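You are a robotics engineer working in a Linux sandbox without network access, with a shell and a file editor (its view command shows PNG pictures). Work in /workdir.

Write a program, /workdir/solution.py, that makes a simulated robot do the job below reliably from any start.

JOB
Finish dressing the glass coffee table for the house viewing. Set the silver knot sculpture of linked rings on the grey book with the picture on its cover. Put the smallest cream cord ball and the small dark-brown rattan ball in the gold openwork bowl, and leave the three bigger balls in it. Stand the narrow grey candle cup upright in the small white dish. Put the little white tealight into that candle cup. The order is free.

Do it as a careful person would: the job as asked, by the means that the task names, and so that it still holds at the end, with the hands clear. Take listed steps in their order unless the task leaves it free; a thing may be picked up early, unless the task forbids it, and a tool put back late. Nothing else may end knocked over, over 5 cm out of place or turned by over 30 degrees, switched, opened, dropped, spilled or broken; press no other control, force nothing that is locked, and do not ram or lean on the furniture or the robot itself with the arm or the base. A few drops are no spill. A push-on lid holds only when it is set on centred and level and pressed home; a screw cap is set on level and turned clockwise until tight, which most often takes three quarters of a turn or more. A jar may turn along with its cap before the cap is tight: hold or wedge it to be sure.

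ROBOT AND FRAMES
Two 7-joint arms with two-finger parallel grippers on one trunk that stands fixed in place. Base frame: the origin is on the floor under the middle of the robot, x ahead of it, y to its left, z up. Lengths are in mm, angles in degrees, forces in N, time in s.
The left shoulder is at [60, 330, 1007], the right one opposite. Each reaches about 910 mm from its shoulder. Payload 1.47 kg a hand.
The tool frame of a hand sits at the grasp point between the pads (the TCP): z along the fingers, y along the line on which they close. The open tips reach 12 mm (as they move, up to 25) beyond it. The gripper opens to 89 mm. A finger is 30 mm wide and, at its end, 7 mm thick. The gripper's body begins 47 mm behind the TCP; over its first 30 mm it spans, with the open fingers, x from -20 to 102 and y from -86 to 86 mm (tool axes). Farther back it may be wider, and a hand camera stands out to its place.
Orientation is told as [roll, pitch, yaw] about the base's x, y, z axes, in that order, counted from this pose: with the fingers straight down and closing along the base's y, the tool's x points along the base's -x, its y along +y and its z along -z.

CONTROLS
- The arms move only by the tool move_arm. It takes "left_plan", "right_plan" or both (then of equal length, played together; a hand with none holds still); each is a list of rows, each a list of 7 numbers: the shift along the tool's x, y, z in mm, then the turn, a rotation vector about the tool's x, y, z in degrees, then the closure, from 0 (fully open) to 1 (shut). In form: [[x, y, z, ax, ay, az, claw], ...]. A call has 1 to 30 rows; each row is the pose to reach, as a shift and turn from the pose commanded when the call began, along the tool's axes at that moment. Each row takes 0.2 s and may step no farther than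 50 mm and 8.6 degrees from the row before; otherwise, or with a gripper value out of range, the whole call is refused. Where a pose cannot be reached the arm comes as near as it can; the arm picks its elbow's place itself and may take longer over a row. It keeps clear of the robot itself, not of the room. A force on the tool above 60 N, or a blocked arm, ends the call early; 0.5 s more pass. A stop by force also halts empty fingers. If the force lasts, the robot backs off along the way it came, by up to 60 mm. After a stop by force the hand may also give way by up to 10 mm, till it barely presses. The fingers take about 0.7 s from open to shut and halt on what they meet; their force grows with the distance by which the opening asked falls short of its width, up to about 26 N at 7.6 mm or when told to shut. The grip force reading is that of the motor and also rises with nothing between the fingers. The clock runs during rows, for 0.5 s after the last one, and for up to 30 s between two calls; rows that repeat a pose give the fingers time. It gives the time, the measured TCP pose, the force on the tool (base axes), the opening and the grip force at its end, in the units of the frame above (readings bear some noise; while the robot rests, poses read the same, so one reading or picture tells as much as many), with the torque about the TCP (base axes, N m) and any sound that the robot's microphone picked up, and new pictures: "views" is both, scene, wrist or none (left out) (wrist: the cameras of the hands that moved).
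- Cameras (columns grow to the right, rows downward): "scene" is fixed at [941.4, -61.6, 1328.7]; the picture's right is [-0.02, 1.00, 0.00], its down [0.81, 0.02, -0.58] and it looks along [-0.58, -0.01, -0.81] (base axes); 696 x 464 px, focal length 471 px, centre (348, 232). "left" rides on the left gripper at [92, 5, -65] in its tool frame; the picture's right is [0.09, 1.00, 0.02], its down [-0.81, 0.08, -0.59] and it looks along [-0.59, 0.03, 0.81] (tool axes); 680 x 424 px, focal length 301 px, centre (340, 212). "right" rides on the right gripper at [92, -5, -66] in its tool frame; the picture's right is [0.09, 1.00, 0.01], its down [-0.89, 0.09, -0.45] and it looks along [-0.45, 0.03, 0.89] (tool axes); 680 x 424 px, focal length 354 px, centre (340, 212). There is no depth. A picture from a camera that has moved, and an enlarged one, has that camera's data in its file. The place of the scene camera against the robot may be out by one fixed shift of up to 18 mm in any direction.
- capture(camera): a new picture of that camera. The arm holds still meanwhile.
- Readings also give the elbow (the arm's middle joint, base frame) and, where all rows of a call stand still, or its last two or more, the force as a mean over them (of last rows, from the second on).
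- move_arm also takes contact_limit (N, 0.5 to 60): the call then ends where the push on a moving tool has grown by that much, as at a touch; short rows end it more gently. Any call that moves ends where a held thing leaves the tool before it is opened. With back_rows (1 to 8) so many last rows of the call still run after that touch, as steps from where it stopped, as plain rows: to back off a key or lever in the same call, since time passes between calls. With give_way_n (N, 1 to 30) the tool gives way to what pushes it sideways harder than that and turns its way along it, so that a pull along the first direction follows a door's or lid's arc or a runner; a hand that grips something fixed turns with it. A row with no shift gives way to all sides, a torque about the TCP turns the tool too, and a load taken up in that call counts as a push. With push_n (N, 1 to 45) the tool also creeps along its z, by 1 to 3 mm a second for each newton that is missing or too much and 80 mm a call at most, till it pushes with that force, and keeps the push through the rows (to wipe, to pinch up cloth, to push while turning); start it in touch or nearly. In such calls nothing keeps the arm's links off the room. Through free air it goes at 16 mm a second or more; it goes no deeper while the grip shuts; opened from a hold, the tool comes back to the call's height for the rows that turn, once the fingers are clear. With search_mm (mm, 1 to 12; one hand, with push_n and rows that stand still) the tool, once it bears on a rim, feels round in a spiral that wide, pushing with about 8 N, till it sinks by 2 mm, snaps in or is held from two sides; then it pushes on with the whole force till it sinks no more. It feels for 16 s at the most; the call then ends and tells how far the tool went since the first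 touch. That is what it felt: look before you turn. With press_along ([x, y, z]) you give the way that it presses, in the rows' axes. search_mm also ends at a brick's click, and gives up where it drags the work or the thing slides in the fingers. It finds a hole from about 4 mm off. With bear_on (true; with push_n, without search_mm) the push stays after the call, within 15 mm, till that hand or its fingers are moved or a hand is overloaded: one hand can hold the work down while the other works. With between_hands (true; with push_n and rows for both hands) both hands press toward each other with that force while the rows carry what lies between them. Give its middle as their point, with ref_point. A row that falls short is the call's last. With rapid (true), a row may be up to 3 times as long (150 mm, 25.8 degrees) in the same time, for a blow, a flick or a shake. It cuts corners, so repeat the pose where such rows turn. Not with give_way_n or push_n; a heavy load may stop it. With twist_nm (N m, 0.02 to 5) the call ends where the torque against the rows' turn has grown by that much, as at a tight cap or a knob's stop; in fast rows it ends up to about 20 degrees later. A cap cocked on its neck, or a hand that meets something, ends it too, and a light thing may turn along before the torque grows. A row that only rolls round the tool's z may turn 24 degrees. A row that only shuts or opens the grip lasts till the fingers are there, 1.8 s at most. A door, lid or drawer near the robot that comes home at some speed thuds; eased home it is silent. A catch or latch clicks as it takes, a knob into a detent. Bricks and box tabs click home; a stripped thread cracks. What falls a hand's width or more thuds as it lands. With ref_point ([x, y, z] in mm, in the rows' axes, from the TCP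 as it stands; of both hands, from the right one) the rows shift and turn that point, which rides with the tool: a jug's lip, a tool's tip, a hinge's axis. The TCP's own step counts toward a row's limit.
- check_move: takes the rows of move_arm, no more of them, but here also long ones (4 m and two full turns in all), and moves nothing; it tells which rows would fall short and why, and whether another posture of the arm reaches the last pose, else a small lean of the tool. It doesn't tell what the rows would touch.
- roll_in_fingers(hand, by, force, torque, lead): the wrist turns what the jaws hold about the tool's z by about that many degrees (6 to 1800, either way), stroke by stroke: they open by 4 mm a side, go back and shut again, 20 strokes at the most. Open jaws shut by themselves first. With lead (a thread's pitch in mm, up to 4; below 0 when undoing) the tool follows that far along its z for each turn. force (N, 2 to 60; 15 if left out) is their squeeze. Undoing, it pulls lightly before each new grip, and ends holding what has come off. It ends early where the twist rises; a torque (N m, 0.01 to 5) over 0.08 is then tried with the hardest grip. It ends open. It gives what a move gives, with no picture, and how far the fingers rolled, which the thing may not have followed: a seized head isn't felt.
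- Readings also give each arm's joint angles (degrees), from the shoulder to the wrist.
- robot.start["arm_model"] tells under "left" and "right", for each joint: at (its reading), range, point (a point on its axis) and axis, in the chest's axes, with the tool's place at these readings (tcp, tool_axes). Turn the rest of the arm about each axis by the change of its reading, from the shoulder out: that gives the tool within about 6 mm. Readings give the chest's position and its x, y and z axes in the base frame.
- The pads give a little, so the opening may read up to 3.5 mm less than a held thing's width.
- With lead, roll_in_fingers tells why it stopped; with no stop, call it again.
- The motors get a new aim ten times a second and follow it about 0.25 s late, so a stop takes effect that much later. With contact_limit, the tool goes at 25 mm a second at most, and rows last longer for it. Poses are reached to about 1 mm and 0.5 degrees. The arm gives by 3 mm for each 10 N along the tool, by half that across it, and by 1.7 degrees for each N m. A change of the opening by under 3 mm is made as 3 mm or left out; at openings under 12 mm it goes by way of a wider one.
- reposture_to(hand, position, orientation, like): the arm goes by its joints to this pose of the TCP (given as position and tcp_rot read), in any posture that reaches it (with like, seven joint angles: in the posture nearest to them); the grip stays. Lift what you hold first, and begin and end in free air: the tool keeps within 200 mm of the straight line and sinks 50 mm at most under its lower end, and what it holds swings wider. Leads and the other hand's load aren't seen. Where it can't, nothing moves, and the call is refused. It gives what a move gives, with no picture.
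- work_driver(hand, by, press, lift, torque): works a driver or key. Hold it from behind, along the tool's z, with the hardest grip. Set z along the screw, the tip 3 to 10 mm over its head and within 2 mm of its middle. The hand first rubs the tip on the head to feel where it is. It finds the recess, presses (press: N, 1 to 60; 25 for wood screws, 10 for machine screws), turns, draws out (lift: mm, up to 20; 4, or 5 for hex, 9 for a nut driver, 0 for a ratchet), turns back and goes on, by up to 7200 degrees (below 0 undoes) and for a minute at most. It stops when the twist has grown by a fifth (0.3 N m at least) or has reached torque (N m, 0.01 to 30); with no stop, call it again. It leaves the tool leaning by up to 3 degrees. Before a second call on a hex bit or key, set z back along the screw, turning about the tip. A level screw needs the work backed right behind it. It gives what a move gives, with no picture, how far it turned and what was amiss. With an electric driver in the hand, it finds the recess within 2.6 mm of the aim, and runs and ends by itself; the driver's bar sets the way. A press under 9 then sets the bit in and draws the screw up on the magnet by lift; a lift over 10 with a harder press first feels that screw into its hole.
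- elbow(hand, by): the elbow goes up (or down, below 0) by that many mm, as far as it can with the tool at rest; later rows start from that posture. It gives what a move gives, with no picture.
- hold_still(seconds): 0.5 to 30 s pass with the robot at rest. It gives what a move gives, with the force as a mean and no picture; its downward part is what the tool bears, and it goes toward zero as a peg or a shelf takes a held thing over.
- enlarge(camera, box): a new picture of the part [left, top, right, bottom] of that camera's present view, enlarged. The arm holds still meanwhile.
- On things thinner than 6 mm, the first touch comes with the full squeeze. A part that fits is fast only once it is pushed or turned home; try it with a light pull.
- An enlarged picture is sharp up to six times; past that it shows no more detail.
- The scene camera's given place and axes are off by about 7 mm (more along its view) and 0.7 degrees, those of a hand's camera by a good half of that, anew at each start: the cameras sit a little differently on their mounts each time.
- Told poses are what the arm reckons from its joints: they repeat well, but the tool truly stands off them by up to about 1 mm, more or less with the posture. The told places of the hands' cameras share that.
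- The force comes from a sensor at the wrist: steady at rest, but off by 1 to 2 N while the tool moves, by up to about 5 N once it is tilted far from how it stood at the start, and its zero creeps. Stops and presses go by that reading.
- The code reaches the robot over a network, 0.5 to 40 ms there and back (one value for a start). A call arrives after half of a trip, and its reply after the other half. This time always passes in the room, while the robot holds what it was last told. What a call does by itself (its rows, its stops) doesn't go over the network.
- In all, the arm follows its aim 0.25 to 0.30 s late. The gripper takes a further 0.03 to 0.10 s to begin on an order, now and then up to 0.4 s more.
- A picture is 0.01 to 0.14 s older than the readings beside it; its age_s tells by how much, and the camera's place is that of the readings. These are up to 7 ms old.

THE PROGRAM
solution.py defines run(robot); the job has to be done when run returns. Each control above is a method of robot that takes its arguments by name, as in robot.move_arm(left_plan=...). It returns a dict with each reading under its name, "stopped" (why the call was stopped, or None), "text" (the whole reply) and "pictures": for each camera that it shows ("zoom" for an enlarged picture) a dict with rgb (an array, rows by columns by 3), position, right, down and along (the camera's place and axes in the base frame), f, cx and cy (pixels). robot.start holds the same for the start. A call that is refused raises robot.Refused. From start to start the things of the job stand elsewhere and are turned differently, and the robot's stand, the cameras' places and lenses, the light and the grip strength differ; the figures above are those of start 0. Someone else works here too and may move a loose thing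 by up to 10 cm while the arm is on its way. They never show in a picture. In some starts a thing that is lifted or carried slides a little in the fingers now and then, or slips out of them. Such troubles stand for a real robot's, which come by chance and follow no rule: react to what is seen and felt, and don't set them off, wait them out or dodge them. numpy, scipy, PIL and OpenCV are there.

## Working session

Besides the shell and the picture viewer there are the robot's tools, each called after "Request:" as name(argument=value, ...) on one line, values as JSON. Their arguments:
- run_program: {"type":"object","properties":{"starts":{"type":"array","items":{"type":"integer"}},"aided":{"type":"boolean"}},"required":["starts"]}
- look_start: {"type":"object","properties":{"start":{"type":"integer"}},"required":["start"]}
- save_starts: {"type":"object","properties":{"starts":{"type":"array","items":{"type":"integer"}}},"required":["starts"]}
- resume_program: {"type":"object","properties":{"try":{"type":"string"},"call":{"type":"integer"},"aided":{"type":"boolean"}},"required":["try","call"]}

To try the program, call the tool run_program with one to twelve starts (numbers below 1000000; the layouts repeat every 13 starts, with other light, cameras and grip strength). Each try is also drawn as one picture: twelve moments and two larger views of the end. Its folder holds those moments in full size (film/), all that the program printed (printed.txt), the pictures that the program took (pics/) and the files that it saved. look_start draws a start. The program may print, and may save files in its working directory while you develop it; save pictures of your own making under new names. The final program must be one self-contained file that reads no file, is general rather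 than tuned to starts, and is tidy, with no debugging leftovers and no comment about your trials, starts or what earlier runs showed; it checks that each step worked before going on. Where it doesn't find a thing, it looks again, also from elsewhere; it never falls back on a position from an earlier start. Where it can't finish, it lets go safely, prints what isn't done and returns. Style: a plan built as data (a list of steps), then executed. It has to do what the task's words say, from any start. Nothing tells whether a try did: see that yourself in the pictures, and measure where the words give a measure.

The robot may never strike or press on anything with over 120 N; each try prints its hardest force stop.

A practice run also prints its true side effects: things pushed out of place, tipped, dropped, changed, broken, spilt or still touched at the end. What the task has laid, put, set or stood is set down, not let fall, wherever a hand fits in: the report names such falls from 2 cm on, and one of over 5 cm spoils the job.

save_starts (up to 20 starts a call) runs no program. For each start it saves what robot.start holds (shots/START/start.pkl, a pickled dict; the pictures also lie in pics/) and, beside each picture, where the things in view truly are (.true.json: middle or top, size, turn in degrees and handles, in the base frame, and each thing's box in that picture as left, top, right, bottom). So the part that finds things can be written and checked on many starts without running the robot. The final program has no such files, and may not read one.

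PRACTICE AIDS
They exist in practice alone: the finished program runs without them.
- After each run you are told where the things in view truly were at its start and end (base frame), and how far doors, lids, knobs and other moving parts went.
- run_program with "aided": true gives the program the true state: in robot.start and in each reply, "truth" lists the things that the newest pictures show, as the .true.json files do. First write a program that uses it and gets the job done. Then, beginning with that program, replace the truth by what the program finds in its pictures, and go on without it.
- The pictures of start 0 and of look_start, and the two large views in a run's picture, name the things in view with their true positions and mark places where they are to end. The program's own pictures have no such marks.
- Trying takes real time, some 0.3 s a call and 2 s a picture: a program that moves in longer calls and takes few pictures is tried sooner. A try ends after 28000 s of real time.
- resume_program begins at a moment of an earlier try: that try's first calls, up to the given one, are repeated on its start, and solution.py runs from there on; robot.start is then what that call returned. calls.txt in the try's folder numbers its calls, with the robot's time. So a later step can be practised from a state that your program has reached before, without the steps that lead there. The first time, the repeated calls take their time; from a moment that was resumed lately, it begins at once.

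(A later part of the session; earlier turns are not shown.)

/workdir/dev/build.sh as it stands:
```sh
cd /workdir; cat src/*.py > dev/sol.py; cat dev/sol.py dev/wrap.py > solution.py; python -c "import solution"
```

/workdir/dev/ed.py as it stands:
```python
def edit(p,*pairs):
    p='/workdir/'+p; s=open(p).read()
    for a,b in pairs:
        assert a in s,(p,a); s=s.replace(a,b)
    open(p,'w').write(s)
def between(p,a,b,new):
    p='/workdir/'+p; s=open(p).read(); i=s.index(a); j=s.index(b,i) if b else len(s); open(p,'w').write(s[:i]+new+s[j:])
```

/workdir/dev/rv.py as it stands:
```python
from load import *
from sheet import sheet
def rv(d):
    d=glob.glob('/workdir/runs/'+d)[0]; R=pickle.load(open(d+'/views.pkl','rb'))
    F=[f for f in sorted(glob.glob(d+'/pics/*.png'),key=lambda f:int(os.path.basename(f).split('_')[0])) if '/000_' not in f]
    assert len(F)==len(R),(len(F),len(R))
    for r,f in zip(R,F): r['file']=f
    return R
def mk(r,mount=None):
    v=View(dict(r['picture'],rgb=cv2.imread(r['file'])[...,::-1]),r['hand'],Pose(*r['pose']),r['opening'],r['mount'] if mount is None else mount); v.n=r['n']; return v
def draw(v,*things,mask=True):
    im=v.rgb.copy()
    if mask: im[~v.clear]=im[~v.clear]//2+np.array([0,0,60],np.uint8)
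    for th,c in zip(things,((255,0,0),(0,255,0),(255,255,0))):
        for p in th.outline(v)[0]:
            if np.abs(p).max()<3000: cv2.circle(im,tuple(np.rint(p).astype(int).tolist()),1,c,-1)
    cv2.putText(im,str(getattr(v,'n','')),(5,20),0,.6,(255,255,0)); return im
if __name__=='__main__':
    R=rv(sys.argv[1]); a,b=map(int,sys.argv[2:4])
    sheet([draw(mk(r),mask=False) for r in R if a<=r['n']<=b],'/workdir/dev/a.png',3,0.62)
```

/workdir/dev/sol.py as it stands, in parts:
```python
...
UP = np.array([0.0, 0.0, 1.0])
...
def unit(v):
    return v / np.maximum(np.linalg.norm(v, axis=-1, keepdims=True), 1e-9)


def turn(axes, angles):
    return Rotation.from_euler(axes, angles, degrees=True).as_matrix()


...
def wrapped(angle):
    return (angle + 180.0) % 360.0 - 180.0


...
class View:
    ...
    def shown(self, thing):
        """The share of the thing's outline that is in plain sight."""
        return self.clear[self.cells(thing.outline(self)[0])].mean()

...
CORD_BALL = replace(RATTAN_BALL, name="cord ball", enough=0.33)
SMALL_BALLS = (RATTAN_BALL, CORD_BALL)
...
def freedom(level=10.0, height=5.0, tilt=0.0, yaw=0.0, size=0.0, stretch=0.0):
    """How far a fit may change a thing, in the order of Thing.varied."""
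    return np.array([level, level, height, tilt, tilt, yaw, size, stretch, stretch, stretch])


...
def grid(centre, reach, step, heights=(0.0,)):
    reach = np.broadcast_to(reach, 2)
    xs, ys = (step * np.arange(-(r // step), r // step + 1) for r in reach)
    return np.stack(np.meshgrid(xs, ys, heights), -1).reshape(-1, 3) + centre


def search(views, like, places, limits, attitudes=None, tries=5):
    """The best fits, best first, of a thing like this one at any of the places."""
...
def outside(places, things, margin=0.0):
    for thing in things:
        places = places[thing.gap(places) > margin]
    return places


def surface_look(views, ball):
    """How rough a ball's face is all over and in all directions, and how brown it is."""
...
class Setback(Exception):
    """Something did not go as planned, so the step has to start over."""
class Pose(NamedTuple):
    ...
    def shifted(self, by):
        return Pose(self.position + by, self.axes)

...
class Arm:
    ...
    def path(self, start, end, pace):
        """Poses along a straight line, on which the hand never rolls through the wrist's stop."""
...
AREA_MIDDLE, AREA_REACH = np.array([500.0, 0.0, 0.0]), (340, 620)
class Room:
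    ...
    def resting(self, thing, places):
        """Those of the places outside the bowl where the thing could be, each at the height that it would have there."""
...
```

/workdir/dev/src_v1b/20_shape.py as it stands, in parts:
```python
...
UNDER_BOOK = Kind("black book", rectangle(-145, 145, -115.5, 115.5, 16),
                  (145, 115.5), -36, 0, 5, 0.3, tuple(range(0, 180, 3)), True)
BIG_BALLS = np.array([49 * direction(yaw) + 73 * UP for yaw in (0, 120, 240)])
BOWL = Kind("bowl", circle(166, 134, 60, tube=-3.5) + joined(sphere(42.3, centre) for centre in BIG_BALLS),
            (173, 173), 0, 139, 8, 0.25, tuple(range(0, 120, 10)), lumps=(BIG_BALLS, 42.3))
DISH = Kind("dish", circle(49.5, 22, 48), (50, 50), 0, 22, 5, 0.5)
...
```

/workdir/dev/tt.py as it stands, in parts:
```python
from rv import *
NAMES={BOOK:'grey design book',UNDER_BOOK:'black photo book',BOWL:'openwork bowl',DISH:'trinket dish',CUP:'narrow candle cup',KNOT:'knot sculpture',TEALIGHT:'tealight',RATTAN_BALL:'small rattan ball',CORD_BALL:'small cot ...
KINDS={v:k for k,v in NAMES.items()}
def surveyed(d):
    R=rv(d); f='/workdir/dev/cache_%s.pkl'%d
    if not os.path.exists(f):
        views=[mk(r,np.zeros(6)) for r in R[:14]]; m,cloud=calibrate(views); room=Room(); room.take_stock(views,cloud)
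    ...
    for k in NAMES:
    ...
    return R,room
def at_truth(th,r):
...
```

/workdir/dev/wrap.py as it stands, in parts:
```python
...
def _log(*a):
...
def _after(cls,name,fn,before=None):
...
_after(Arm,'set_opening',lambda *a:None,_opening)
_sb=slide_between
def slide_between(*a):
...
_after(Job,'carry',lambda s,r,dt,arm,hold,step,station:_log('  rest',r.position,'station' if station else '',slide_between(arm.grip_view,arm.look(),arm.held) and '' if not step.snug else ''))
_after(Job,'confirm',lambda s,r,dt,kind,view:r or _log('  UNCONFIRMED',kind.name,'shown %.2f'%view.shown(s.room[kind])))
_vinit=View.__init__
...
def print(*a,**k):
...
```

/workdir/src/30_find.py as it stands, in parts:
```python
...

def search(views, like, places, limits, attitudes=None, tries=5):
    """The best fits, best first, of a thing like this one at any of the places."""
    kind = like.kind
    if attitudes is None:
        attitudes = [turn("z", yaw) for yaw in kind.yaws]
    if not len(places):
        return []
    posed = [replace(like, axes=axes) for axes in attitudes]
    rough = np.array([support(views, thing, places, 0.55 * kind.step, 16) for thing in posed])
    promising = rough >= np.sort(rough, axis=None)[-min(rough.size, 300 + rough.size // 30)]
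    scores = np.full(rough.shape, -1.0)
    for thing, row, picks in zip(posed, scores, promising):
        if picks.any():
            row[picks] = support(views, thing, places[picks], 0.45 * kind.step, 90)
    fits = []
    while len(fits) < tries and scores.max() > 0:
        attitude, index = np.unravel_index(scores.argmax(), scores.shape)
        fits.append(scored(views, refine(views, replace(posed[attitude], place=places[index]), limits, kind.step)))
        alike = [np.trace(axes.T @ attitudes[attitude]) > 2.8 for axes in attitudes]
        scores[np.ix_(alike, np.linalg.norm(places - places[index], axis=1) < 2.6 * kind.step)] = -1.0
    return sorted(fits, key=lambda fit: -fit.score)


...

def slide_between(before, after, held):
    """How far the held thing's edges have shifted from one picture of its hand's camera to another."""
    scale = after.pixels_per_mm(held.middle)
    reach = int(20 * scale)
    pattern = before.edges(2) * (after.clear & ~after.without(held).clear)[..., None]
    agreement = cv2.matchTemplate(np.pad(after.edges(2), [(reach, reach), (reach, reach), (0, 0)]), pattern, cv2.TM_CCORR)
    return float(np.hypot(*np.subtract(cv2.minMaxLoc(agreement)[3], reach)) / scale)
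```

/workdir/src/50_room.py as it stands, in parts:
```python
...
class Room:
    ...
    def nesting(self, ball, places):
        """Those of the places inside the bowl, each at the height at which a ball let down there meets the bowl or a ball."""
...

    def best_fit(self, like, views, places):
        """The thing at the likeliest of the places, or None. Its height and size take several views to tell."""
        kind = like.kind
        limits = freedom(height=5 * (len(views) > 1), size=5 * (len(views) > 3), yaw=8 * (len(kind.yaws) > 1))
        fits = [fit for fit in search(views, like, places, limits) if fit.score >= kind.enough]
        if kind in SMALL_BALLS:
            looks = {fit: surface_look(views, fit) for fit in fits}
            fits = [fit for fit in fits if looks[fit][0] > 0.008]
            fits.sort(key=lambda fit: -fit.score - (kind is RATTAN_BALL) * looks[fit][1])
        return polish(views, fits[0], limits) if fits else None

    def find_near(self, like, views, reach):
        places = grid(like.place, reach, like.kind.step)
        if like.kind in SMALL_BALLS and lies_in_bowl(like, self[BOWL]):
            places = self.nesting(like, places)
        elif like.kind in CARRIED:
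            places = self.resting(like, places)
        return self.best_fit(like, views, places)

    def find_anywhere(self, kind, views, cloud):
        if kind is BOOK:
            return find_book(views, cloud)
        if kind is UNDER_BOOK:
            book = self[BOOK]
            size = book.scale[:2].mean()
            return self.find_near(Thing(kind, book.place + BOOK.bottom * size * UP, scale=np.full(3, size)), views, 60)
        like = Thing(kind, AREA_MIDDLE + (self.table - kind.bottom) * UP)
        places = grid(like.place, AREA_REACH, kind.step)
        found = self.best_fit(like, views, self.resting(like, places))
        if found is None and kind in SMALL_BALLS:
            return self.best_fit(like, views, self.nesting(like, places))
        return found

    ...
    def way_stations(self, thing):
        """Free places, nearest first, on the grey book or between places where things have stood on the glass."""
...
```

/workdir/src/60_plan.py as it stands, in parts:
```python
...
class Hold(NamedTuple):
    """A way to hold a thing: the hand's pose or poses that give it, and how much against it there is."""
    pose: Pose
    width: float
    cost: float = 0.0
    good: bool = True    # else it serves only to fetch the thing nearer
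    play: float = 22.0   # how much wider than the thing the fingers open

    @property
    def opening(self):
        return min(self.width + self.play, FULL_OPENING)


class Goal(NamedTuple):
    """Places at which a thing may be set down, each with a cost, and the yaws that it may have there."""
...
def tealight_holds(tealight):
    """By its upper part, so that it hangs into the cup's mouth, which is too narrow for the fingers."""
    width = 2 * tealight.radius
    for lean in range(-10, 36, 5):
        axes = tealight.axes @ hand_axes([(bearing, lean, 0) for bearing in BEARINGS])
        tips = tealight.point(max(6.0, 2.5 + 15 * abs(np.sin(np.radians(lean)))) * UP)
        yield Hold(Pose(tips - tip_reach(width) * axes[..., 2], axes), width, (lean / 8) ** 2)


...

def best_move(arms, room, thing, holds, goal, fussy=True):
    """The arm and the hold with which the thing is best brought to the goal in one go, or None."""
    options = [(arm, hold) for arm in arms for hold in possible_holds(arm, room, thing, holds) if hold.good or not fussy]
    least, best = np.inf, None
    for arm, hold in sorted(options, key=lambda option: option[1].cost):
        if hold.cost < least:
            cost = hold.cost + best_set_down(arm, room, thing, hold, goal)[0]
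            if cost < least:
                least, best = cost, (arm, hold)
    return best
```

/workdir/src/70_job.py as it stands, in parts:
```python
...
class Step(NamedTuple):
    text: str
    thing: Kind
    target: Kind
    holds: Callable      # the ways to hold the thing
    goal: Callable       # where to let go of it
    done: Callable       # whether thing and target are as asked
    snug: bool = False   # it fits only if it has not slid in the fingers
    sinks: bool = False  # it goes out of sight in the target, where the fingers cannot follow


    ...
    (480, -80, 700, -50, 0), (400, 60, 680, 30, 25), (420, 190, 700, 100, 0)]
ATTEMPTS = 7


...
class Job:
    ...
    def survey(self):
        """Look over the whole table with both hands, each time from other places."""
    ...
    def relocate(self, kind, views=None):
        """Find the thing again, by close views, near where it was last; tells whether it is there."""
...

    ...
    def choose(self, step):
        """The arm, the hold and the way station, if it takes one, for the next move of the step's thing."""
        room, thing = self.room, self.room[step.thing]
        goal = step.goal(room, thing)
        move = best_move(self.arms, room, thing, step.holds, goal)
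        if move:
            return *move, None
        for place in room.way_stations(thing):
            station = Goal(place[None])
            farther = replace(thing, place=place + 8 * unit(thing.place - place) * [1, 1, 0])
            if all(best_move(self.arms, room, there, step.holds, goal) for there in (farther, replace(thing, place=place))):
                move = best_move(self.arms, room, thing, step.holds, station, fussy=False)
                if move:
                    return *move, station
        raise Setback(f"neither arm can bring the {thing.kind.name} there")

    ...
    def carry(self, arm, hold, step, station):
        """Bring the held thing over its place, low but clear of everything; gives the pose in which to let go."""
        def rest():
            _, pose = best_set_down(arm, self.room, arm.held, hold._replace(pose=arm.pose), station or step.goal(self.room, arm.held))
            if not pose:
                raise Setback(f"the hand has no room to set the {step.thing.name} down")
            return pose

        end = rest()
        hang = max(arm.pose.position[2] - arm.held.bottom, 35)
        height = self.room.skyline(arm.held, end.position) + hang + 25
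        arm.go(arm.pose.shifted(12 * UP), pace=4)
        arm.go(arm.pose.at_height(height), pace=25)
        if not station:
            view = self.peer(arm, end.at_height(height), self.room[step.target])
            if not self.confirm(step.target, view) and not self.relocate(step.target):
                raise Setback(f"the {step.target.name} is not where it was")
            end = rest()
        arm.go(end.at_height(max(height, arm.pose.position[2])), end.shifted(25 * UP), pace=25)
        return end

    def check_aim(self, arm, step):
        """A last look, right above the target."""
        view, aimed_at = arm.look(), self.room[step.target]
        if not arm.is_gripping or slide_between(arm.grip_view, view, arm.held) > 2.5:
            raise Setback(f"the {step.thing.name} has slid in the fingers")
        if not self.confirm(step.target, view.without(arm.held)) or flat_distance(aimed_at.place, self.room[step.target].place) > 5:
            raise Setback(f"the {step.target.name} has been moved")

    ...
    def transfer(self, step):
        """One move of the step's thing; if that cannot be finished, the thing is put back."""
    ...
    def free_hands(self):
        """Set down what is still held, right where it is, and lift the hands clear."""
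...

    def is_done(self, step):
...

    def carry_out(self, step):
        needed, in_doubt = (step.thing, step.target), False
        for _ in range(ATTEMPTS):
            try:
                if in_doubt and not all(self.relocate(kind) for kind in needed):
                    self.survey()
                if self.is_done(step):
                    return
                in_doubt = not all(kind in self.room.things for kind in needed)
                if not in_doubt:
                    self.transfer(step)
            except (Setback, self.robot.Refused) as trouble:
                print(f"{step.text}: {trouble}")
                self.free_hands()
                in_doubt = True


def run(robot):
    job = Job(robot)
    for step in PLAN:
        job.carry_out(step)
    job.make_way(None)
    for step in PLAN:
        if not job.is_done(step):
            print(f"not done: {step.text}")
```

View /workdir/dev/a.png

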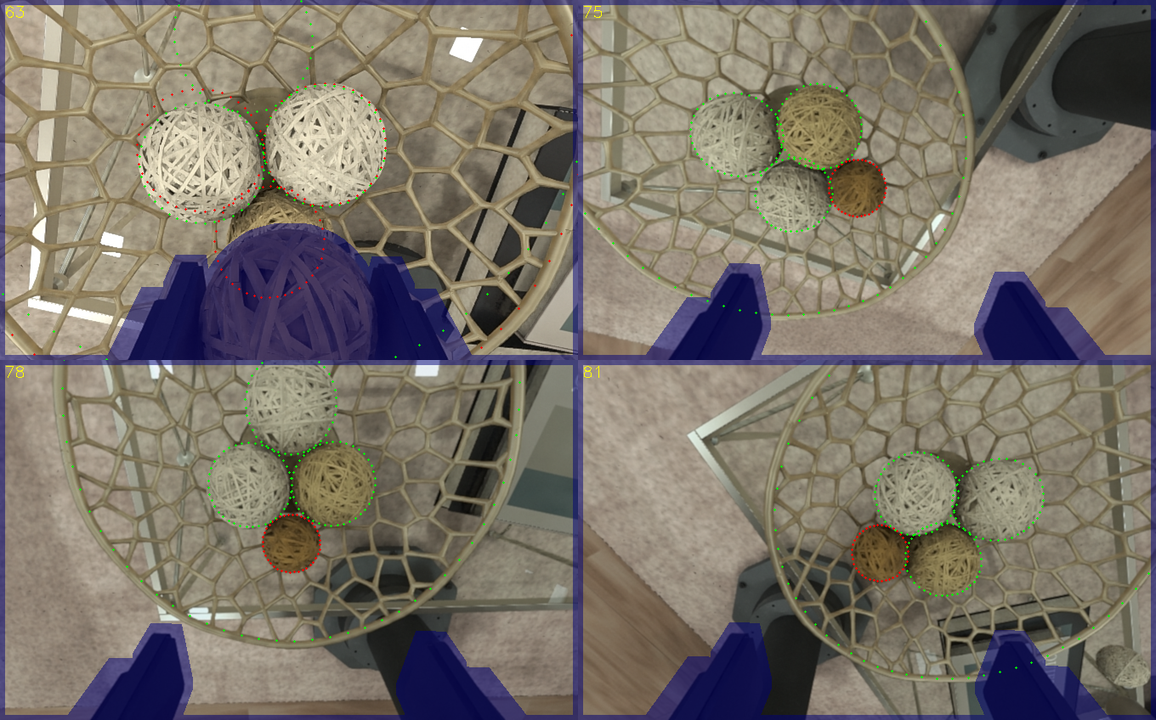

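```bash
cd /workdir/dev && cat > t25.py <<'E'
from tt import *
from multiprocessing import Pool
def f(d):
    R,room=surveyed(d); o=d[-2:]
    V=[(mk(r),r) for r in R[14:]]; S=[mk(r,[q for q in R[14:] if q['hand']==r['hand']][0]['mount']) for r in R[:14]]
    for k in SMALL_BALLS:
        L=np.array([surface_look([v],at_truth(room[k],r)) for v,r in V if r['held'] is None and v.shown(at_truth(room[k],r))>0.9]); s=surface_look(S,room[k])
        o+=' | %s survey %.0f %.2f close %.0f..%.0f  %.2f..%.2f'%(k.name[:4],s[0]*1e3,s[1],L[:,0].min()*1e3,L[:,0].max()*1e3,L[:,1].min(),L[:,1].max())
    like=room[CORD_BALL]; P=outside(room.resting(like,grid(AREA_MIDDLE+like.place[2]*UP,AREA_REACH,5)),[like],10)
    o+=' | false '+' '.join('%.2f/%.0f'%(x.score,surface_look(S,x)[0]*1e3) for x in search(S,like,P,freedom(size=5))[:3])
    return o
print('\n'.join(Pool(2).map(f,[os.path.basename(d) for d in sorted(glob.glob('/workdir/runs/01[58]*'))])))
E
OMP_NUM_THREADS=1 python t25.py
```

```text
52 | ratt survey 27 0.57 close 28..46  0.63..0.64 | cord survey 22 0.22 close 16..47  0.20..0.24 | false 0.28/3 0.22/4 0.22/7
53 | ratt survey 23 0.65 close 24..38  0.58..0.73 | cord survey 21 0.21 close 21..40  0.17..0.18 | false 0.37/3 0.29/3 0.24/3
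54 | ratt survey 28 0.62 close 30..42  0.61..0.69 | cord survey 22 0.22 close 27..44  0.20..0.24 | false 0.34/3 0.28/2 0.26/6
55 | ratt survey 23 0.72 close 31..38  0.72..0.75 | cord survey 19 0.31 close 17..34  0.26..0.32 | false 0.46/2 0.30/2 0.29/2
56 | ratt survey 20 0.65 close 12..44  0.53..0.78 | cord survey 19 0.22 close 29..41  0.12..0.13 | false 0.39/2 0.33/2 0.29/2
57 | ratt survey 22 0.59 close 15..56  0.58..0.61 | cord survey 17 0.19 close 21..33  0.12..0.19 | false 0.37/1 0.30/1 0.28/2
58 | ratt survey 22 0.69 close 17..46  0.67..0.70 | cord survey 20 0.28 close 26..43  0.25..0.27 | false 0.31/3 0.28/3 0.26/6
60 | ratt survey 21 0.62 close 30..38  0.62..0.64 | cord survey 19 0.24 close 22..33  0.23..0.24 | false 0.43/2 0.26/2 0.26/2
59 | ratt survey 25 0.56 close 29..36  0.56..0.58 | cord survey 20 0.19 close 21..38  0.16..0.20 | false 0.32/3 0.29/3 0.23/8
61 | ratt survey 23 0.51 close 26..45  0.51..0.52 | cord survey 22 0.12 close 23..36  0.10..0.12 | false 0.36/2 0.28/2 0.26/2
62 | ratt survey 27 0.72 close 27..43  0.73..0.76 | cord survey 24 0.25 close 22..38  0.26..0.27 | false 0.42/2 0.29/2 0.26/2
63 | ratt survey 20 0.62 close 29..42  0.68..0.70 | cord survey 19 0.26 close 16..37  0.26..0.27 | false 0.36/2 0.31/2 0.29/2
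64 | ratt survey 15 0.73 close 13..36  0.72..0.81 | cord survey 15 0.31 close 23..29  0.31..0.32 | false 0.37/2 0.31/2 0.30/2
67 | ratt survey 27 0.62 close 26..42  0.62..0.63 | cord survey 25 0.24 close 13..42  0.17..0.27 | false 0.39/3 0.29/3 0.23/2
68 | ratt survey 15 0.63 close 10..29  0.61..0.65 | cord survey 13 0.17 close 9..28  0.16..0.19 | false 0.39/3 0.33/3 0.30/6
71 | ratt survey 27 0.69 close 32..38  0.69..0.71 | cord survey 26 0.28 close 24..40  0.27..0.28 | false 0.32/3 0.32/3 0.24/7
73 | ratt survey 21 0.56 close 37..45  0.60..0.63 | cord survey 18 0.18 close 22..41  0.17..0.22 | false 0.40/3 0.23/3 0.22/3
80 | ratt survey 32 0.65 close 27..49  0.64..0.83 | cord survey 24 0.31 close 34..48  0.34..0.39 | false 0.34/3 0.26/3 0.23/8
```

```bash
cd /workdir/dev && python - <<'E'
from ed import *
between('src/30_find.py','\n\ndef slide_between',None,'')
edit('src/20_shape.py',("tuple(range(0, 120, 10))","tuple(range(-60, 60, 10))"),("tuple(range(0, 180, 3))","tuple(range(-90, 90, 3))"))
edit('src/30_find.py',
 ('def search(views, like, places, limits, attitudes=None, tries=5):','def search(views, like, places, limits, tries=5):'),
 ('''    if attitudes is None:
        attitudes = [turn("z", yaw) for yaw in kind.yaws]
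''','''    attitudes = [turn("z", like.yaw + yaw) for yaw in kind.yaws if len(views) > 1 or abs(wrapped(yaw)) <= 20]
'''))
edit('src/50_room.py',("looks[fit][0] > 0.008","looks[fit][0] > 0.0055"),
 ("            places = self.nesting(like, places)\n","            places = self.nooks(like, places)\n"),
 ("views, self.nesting(like, places))","views, self.nooks(like, places))"),
 ('''    def best_fit(self''','''    def nooks(self, ball, places):
        """Where a ball could lie in the bowl, given that the other balls yield a little."""
        places = self.nesting(ball, places)
        return np.concatenate([places + rise * UP for rise in (-21, -14, -7, 0, 7)])

    def best_fit(self'''))
edit('src/60_plan.py',("width, (lean / 8) ** 2)","width, (lean / 8) ** 2, good=lean == 0)"),
 ("# else it serves only to fetch the thing nearer","# else the thing is better fetched nearer and gripped anew"))
between('src/70_job.py','        move = best_move(self.arms, room, thing, step.holds, goal)\n','        raise Setback(f"neither','''        for fussy in (True, False):
            move = best_move(self.arms, room, thing, step.holds, goal, fussy)
            if move:
                return *move, None
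            for place in room.way_stations(thing):
                farther = place + 8 * unit(thing.place - place) * [1, 1, 0]
                if all(best_move(self.arms, room, replace(thing, place=there), step.holds, goal, fussy) for there in (farther, place)):
                    station = Goal(place[None])
                    move = best_move(self.arms, room, thing, step.holds, station, fussy=False)
                    if move:
                        return *move, station
''')
edit('src/60_plan.py',("goal, fussy=True)","goal, fussy)"))
edit('src/70_job.py',
 ("ATTEMPTS = 7\n","ATTEMPTS = 8\nHEADROOM = 40.0  # kept under a carried thing, which may slide down in the fingers\n"),
 ("# it fits only if it has not slid in the fingers","# it takes a last look to hit the target"),
 ("+ hang + 25\n","+ hang + HEADROOM\n"),
 ("end.shifted(25 * UP), pace=25)","end.shifted(HEADROOM * UP), pace=25)\n        if not arm.is_gripping:\n            raise Setback(f\"the {step.thing.name} has slipped out\")"),
 ('''        if not arm.is_gripping or slide_between(arm.grip_view, view, arm.held) > 2.5:
            raise Setback(f"the {step.thing.name} has slid in the fingers")
''',''))
between('src/70_job.py','    def carry_out','def run(robot)','''    def carry_out(self, step):
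        """Move the step's thing until it is seen in its place; look again after every setback."""
        needed, setbacks = (step.thing, step.target), 0
        for _ in range(ATTEMPTS):
            try:
                known = all(self.relocate(kind) if setbacks else kind in self.room.things for kind in needed)
                if setbacks > 1 or not known:
                    self.survey()
                if not self.is_done(step):
                    self.transfer(step)
                if self.is_done(step):
                    return
                setbacks = 0
            except (Setback, self.robot.Refused) as trouble:
                print(f"{step.text}: {trouble}")
                self.free_hands()
                setbacks += 1


''')
between('dev/wrap.py','_sb=slide_between',"_after(Job,'confirm'","_after(Job,'carry',lambda s,r,dt,arm,hold,step,station:_log('  rest',r.position,'station' if station else ''))\n")
E
sh build.sh
```

```text
(no output)
```

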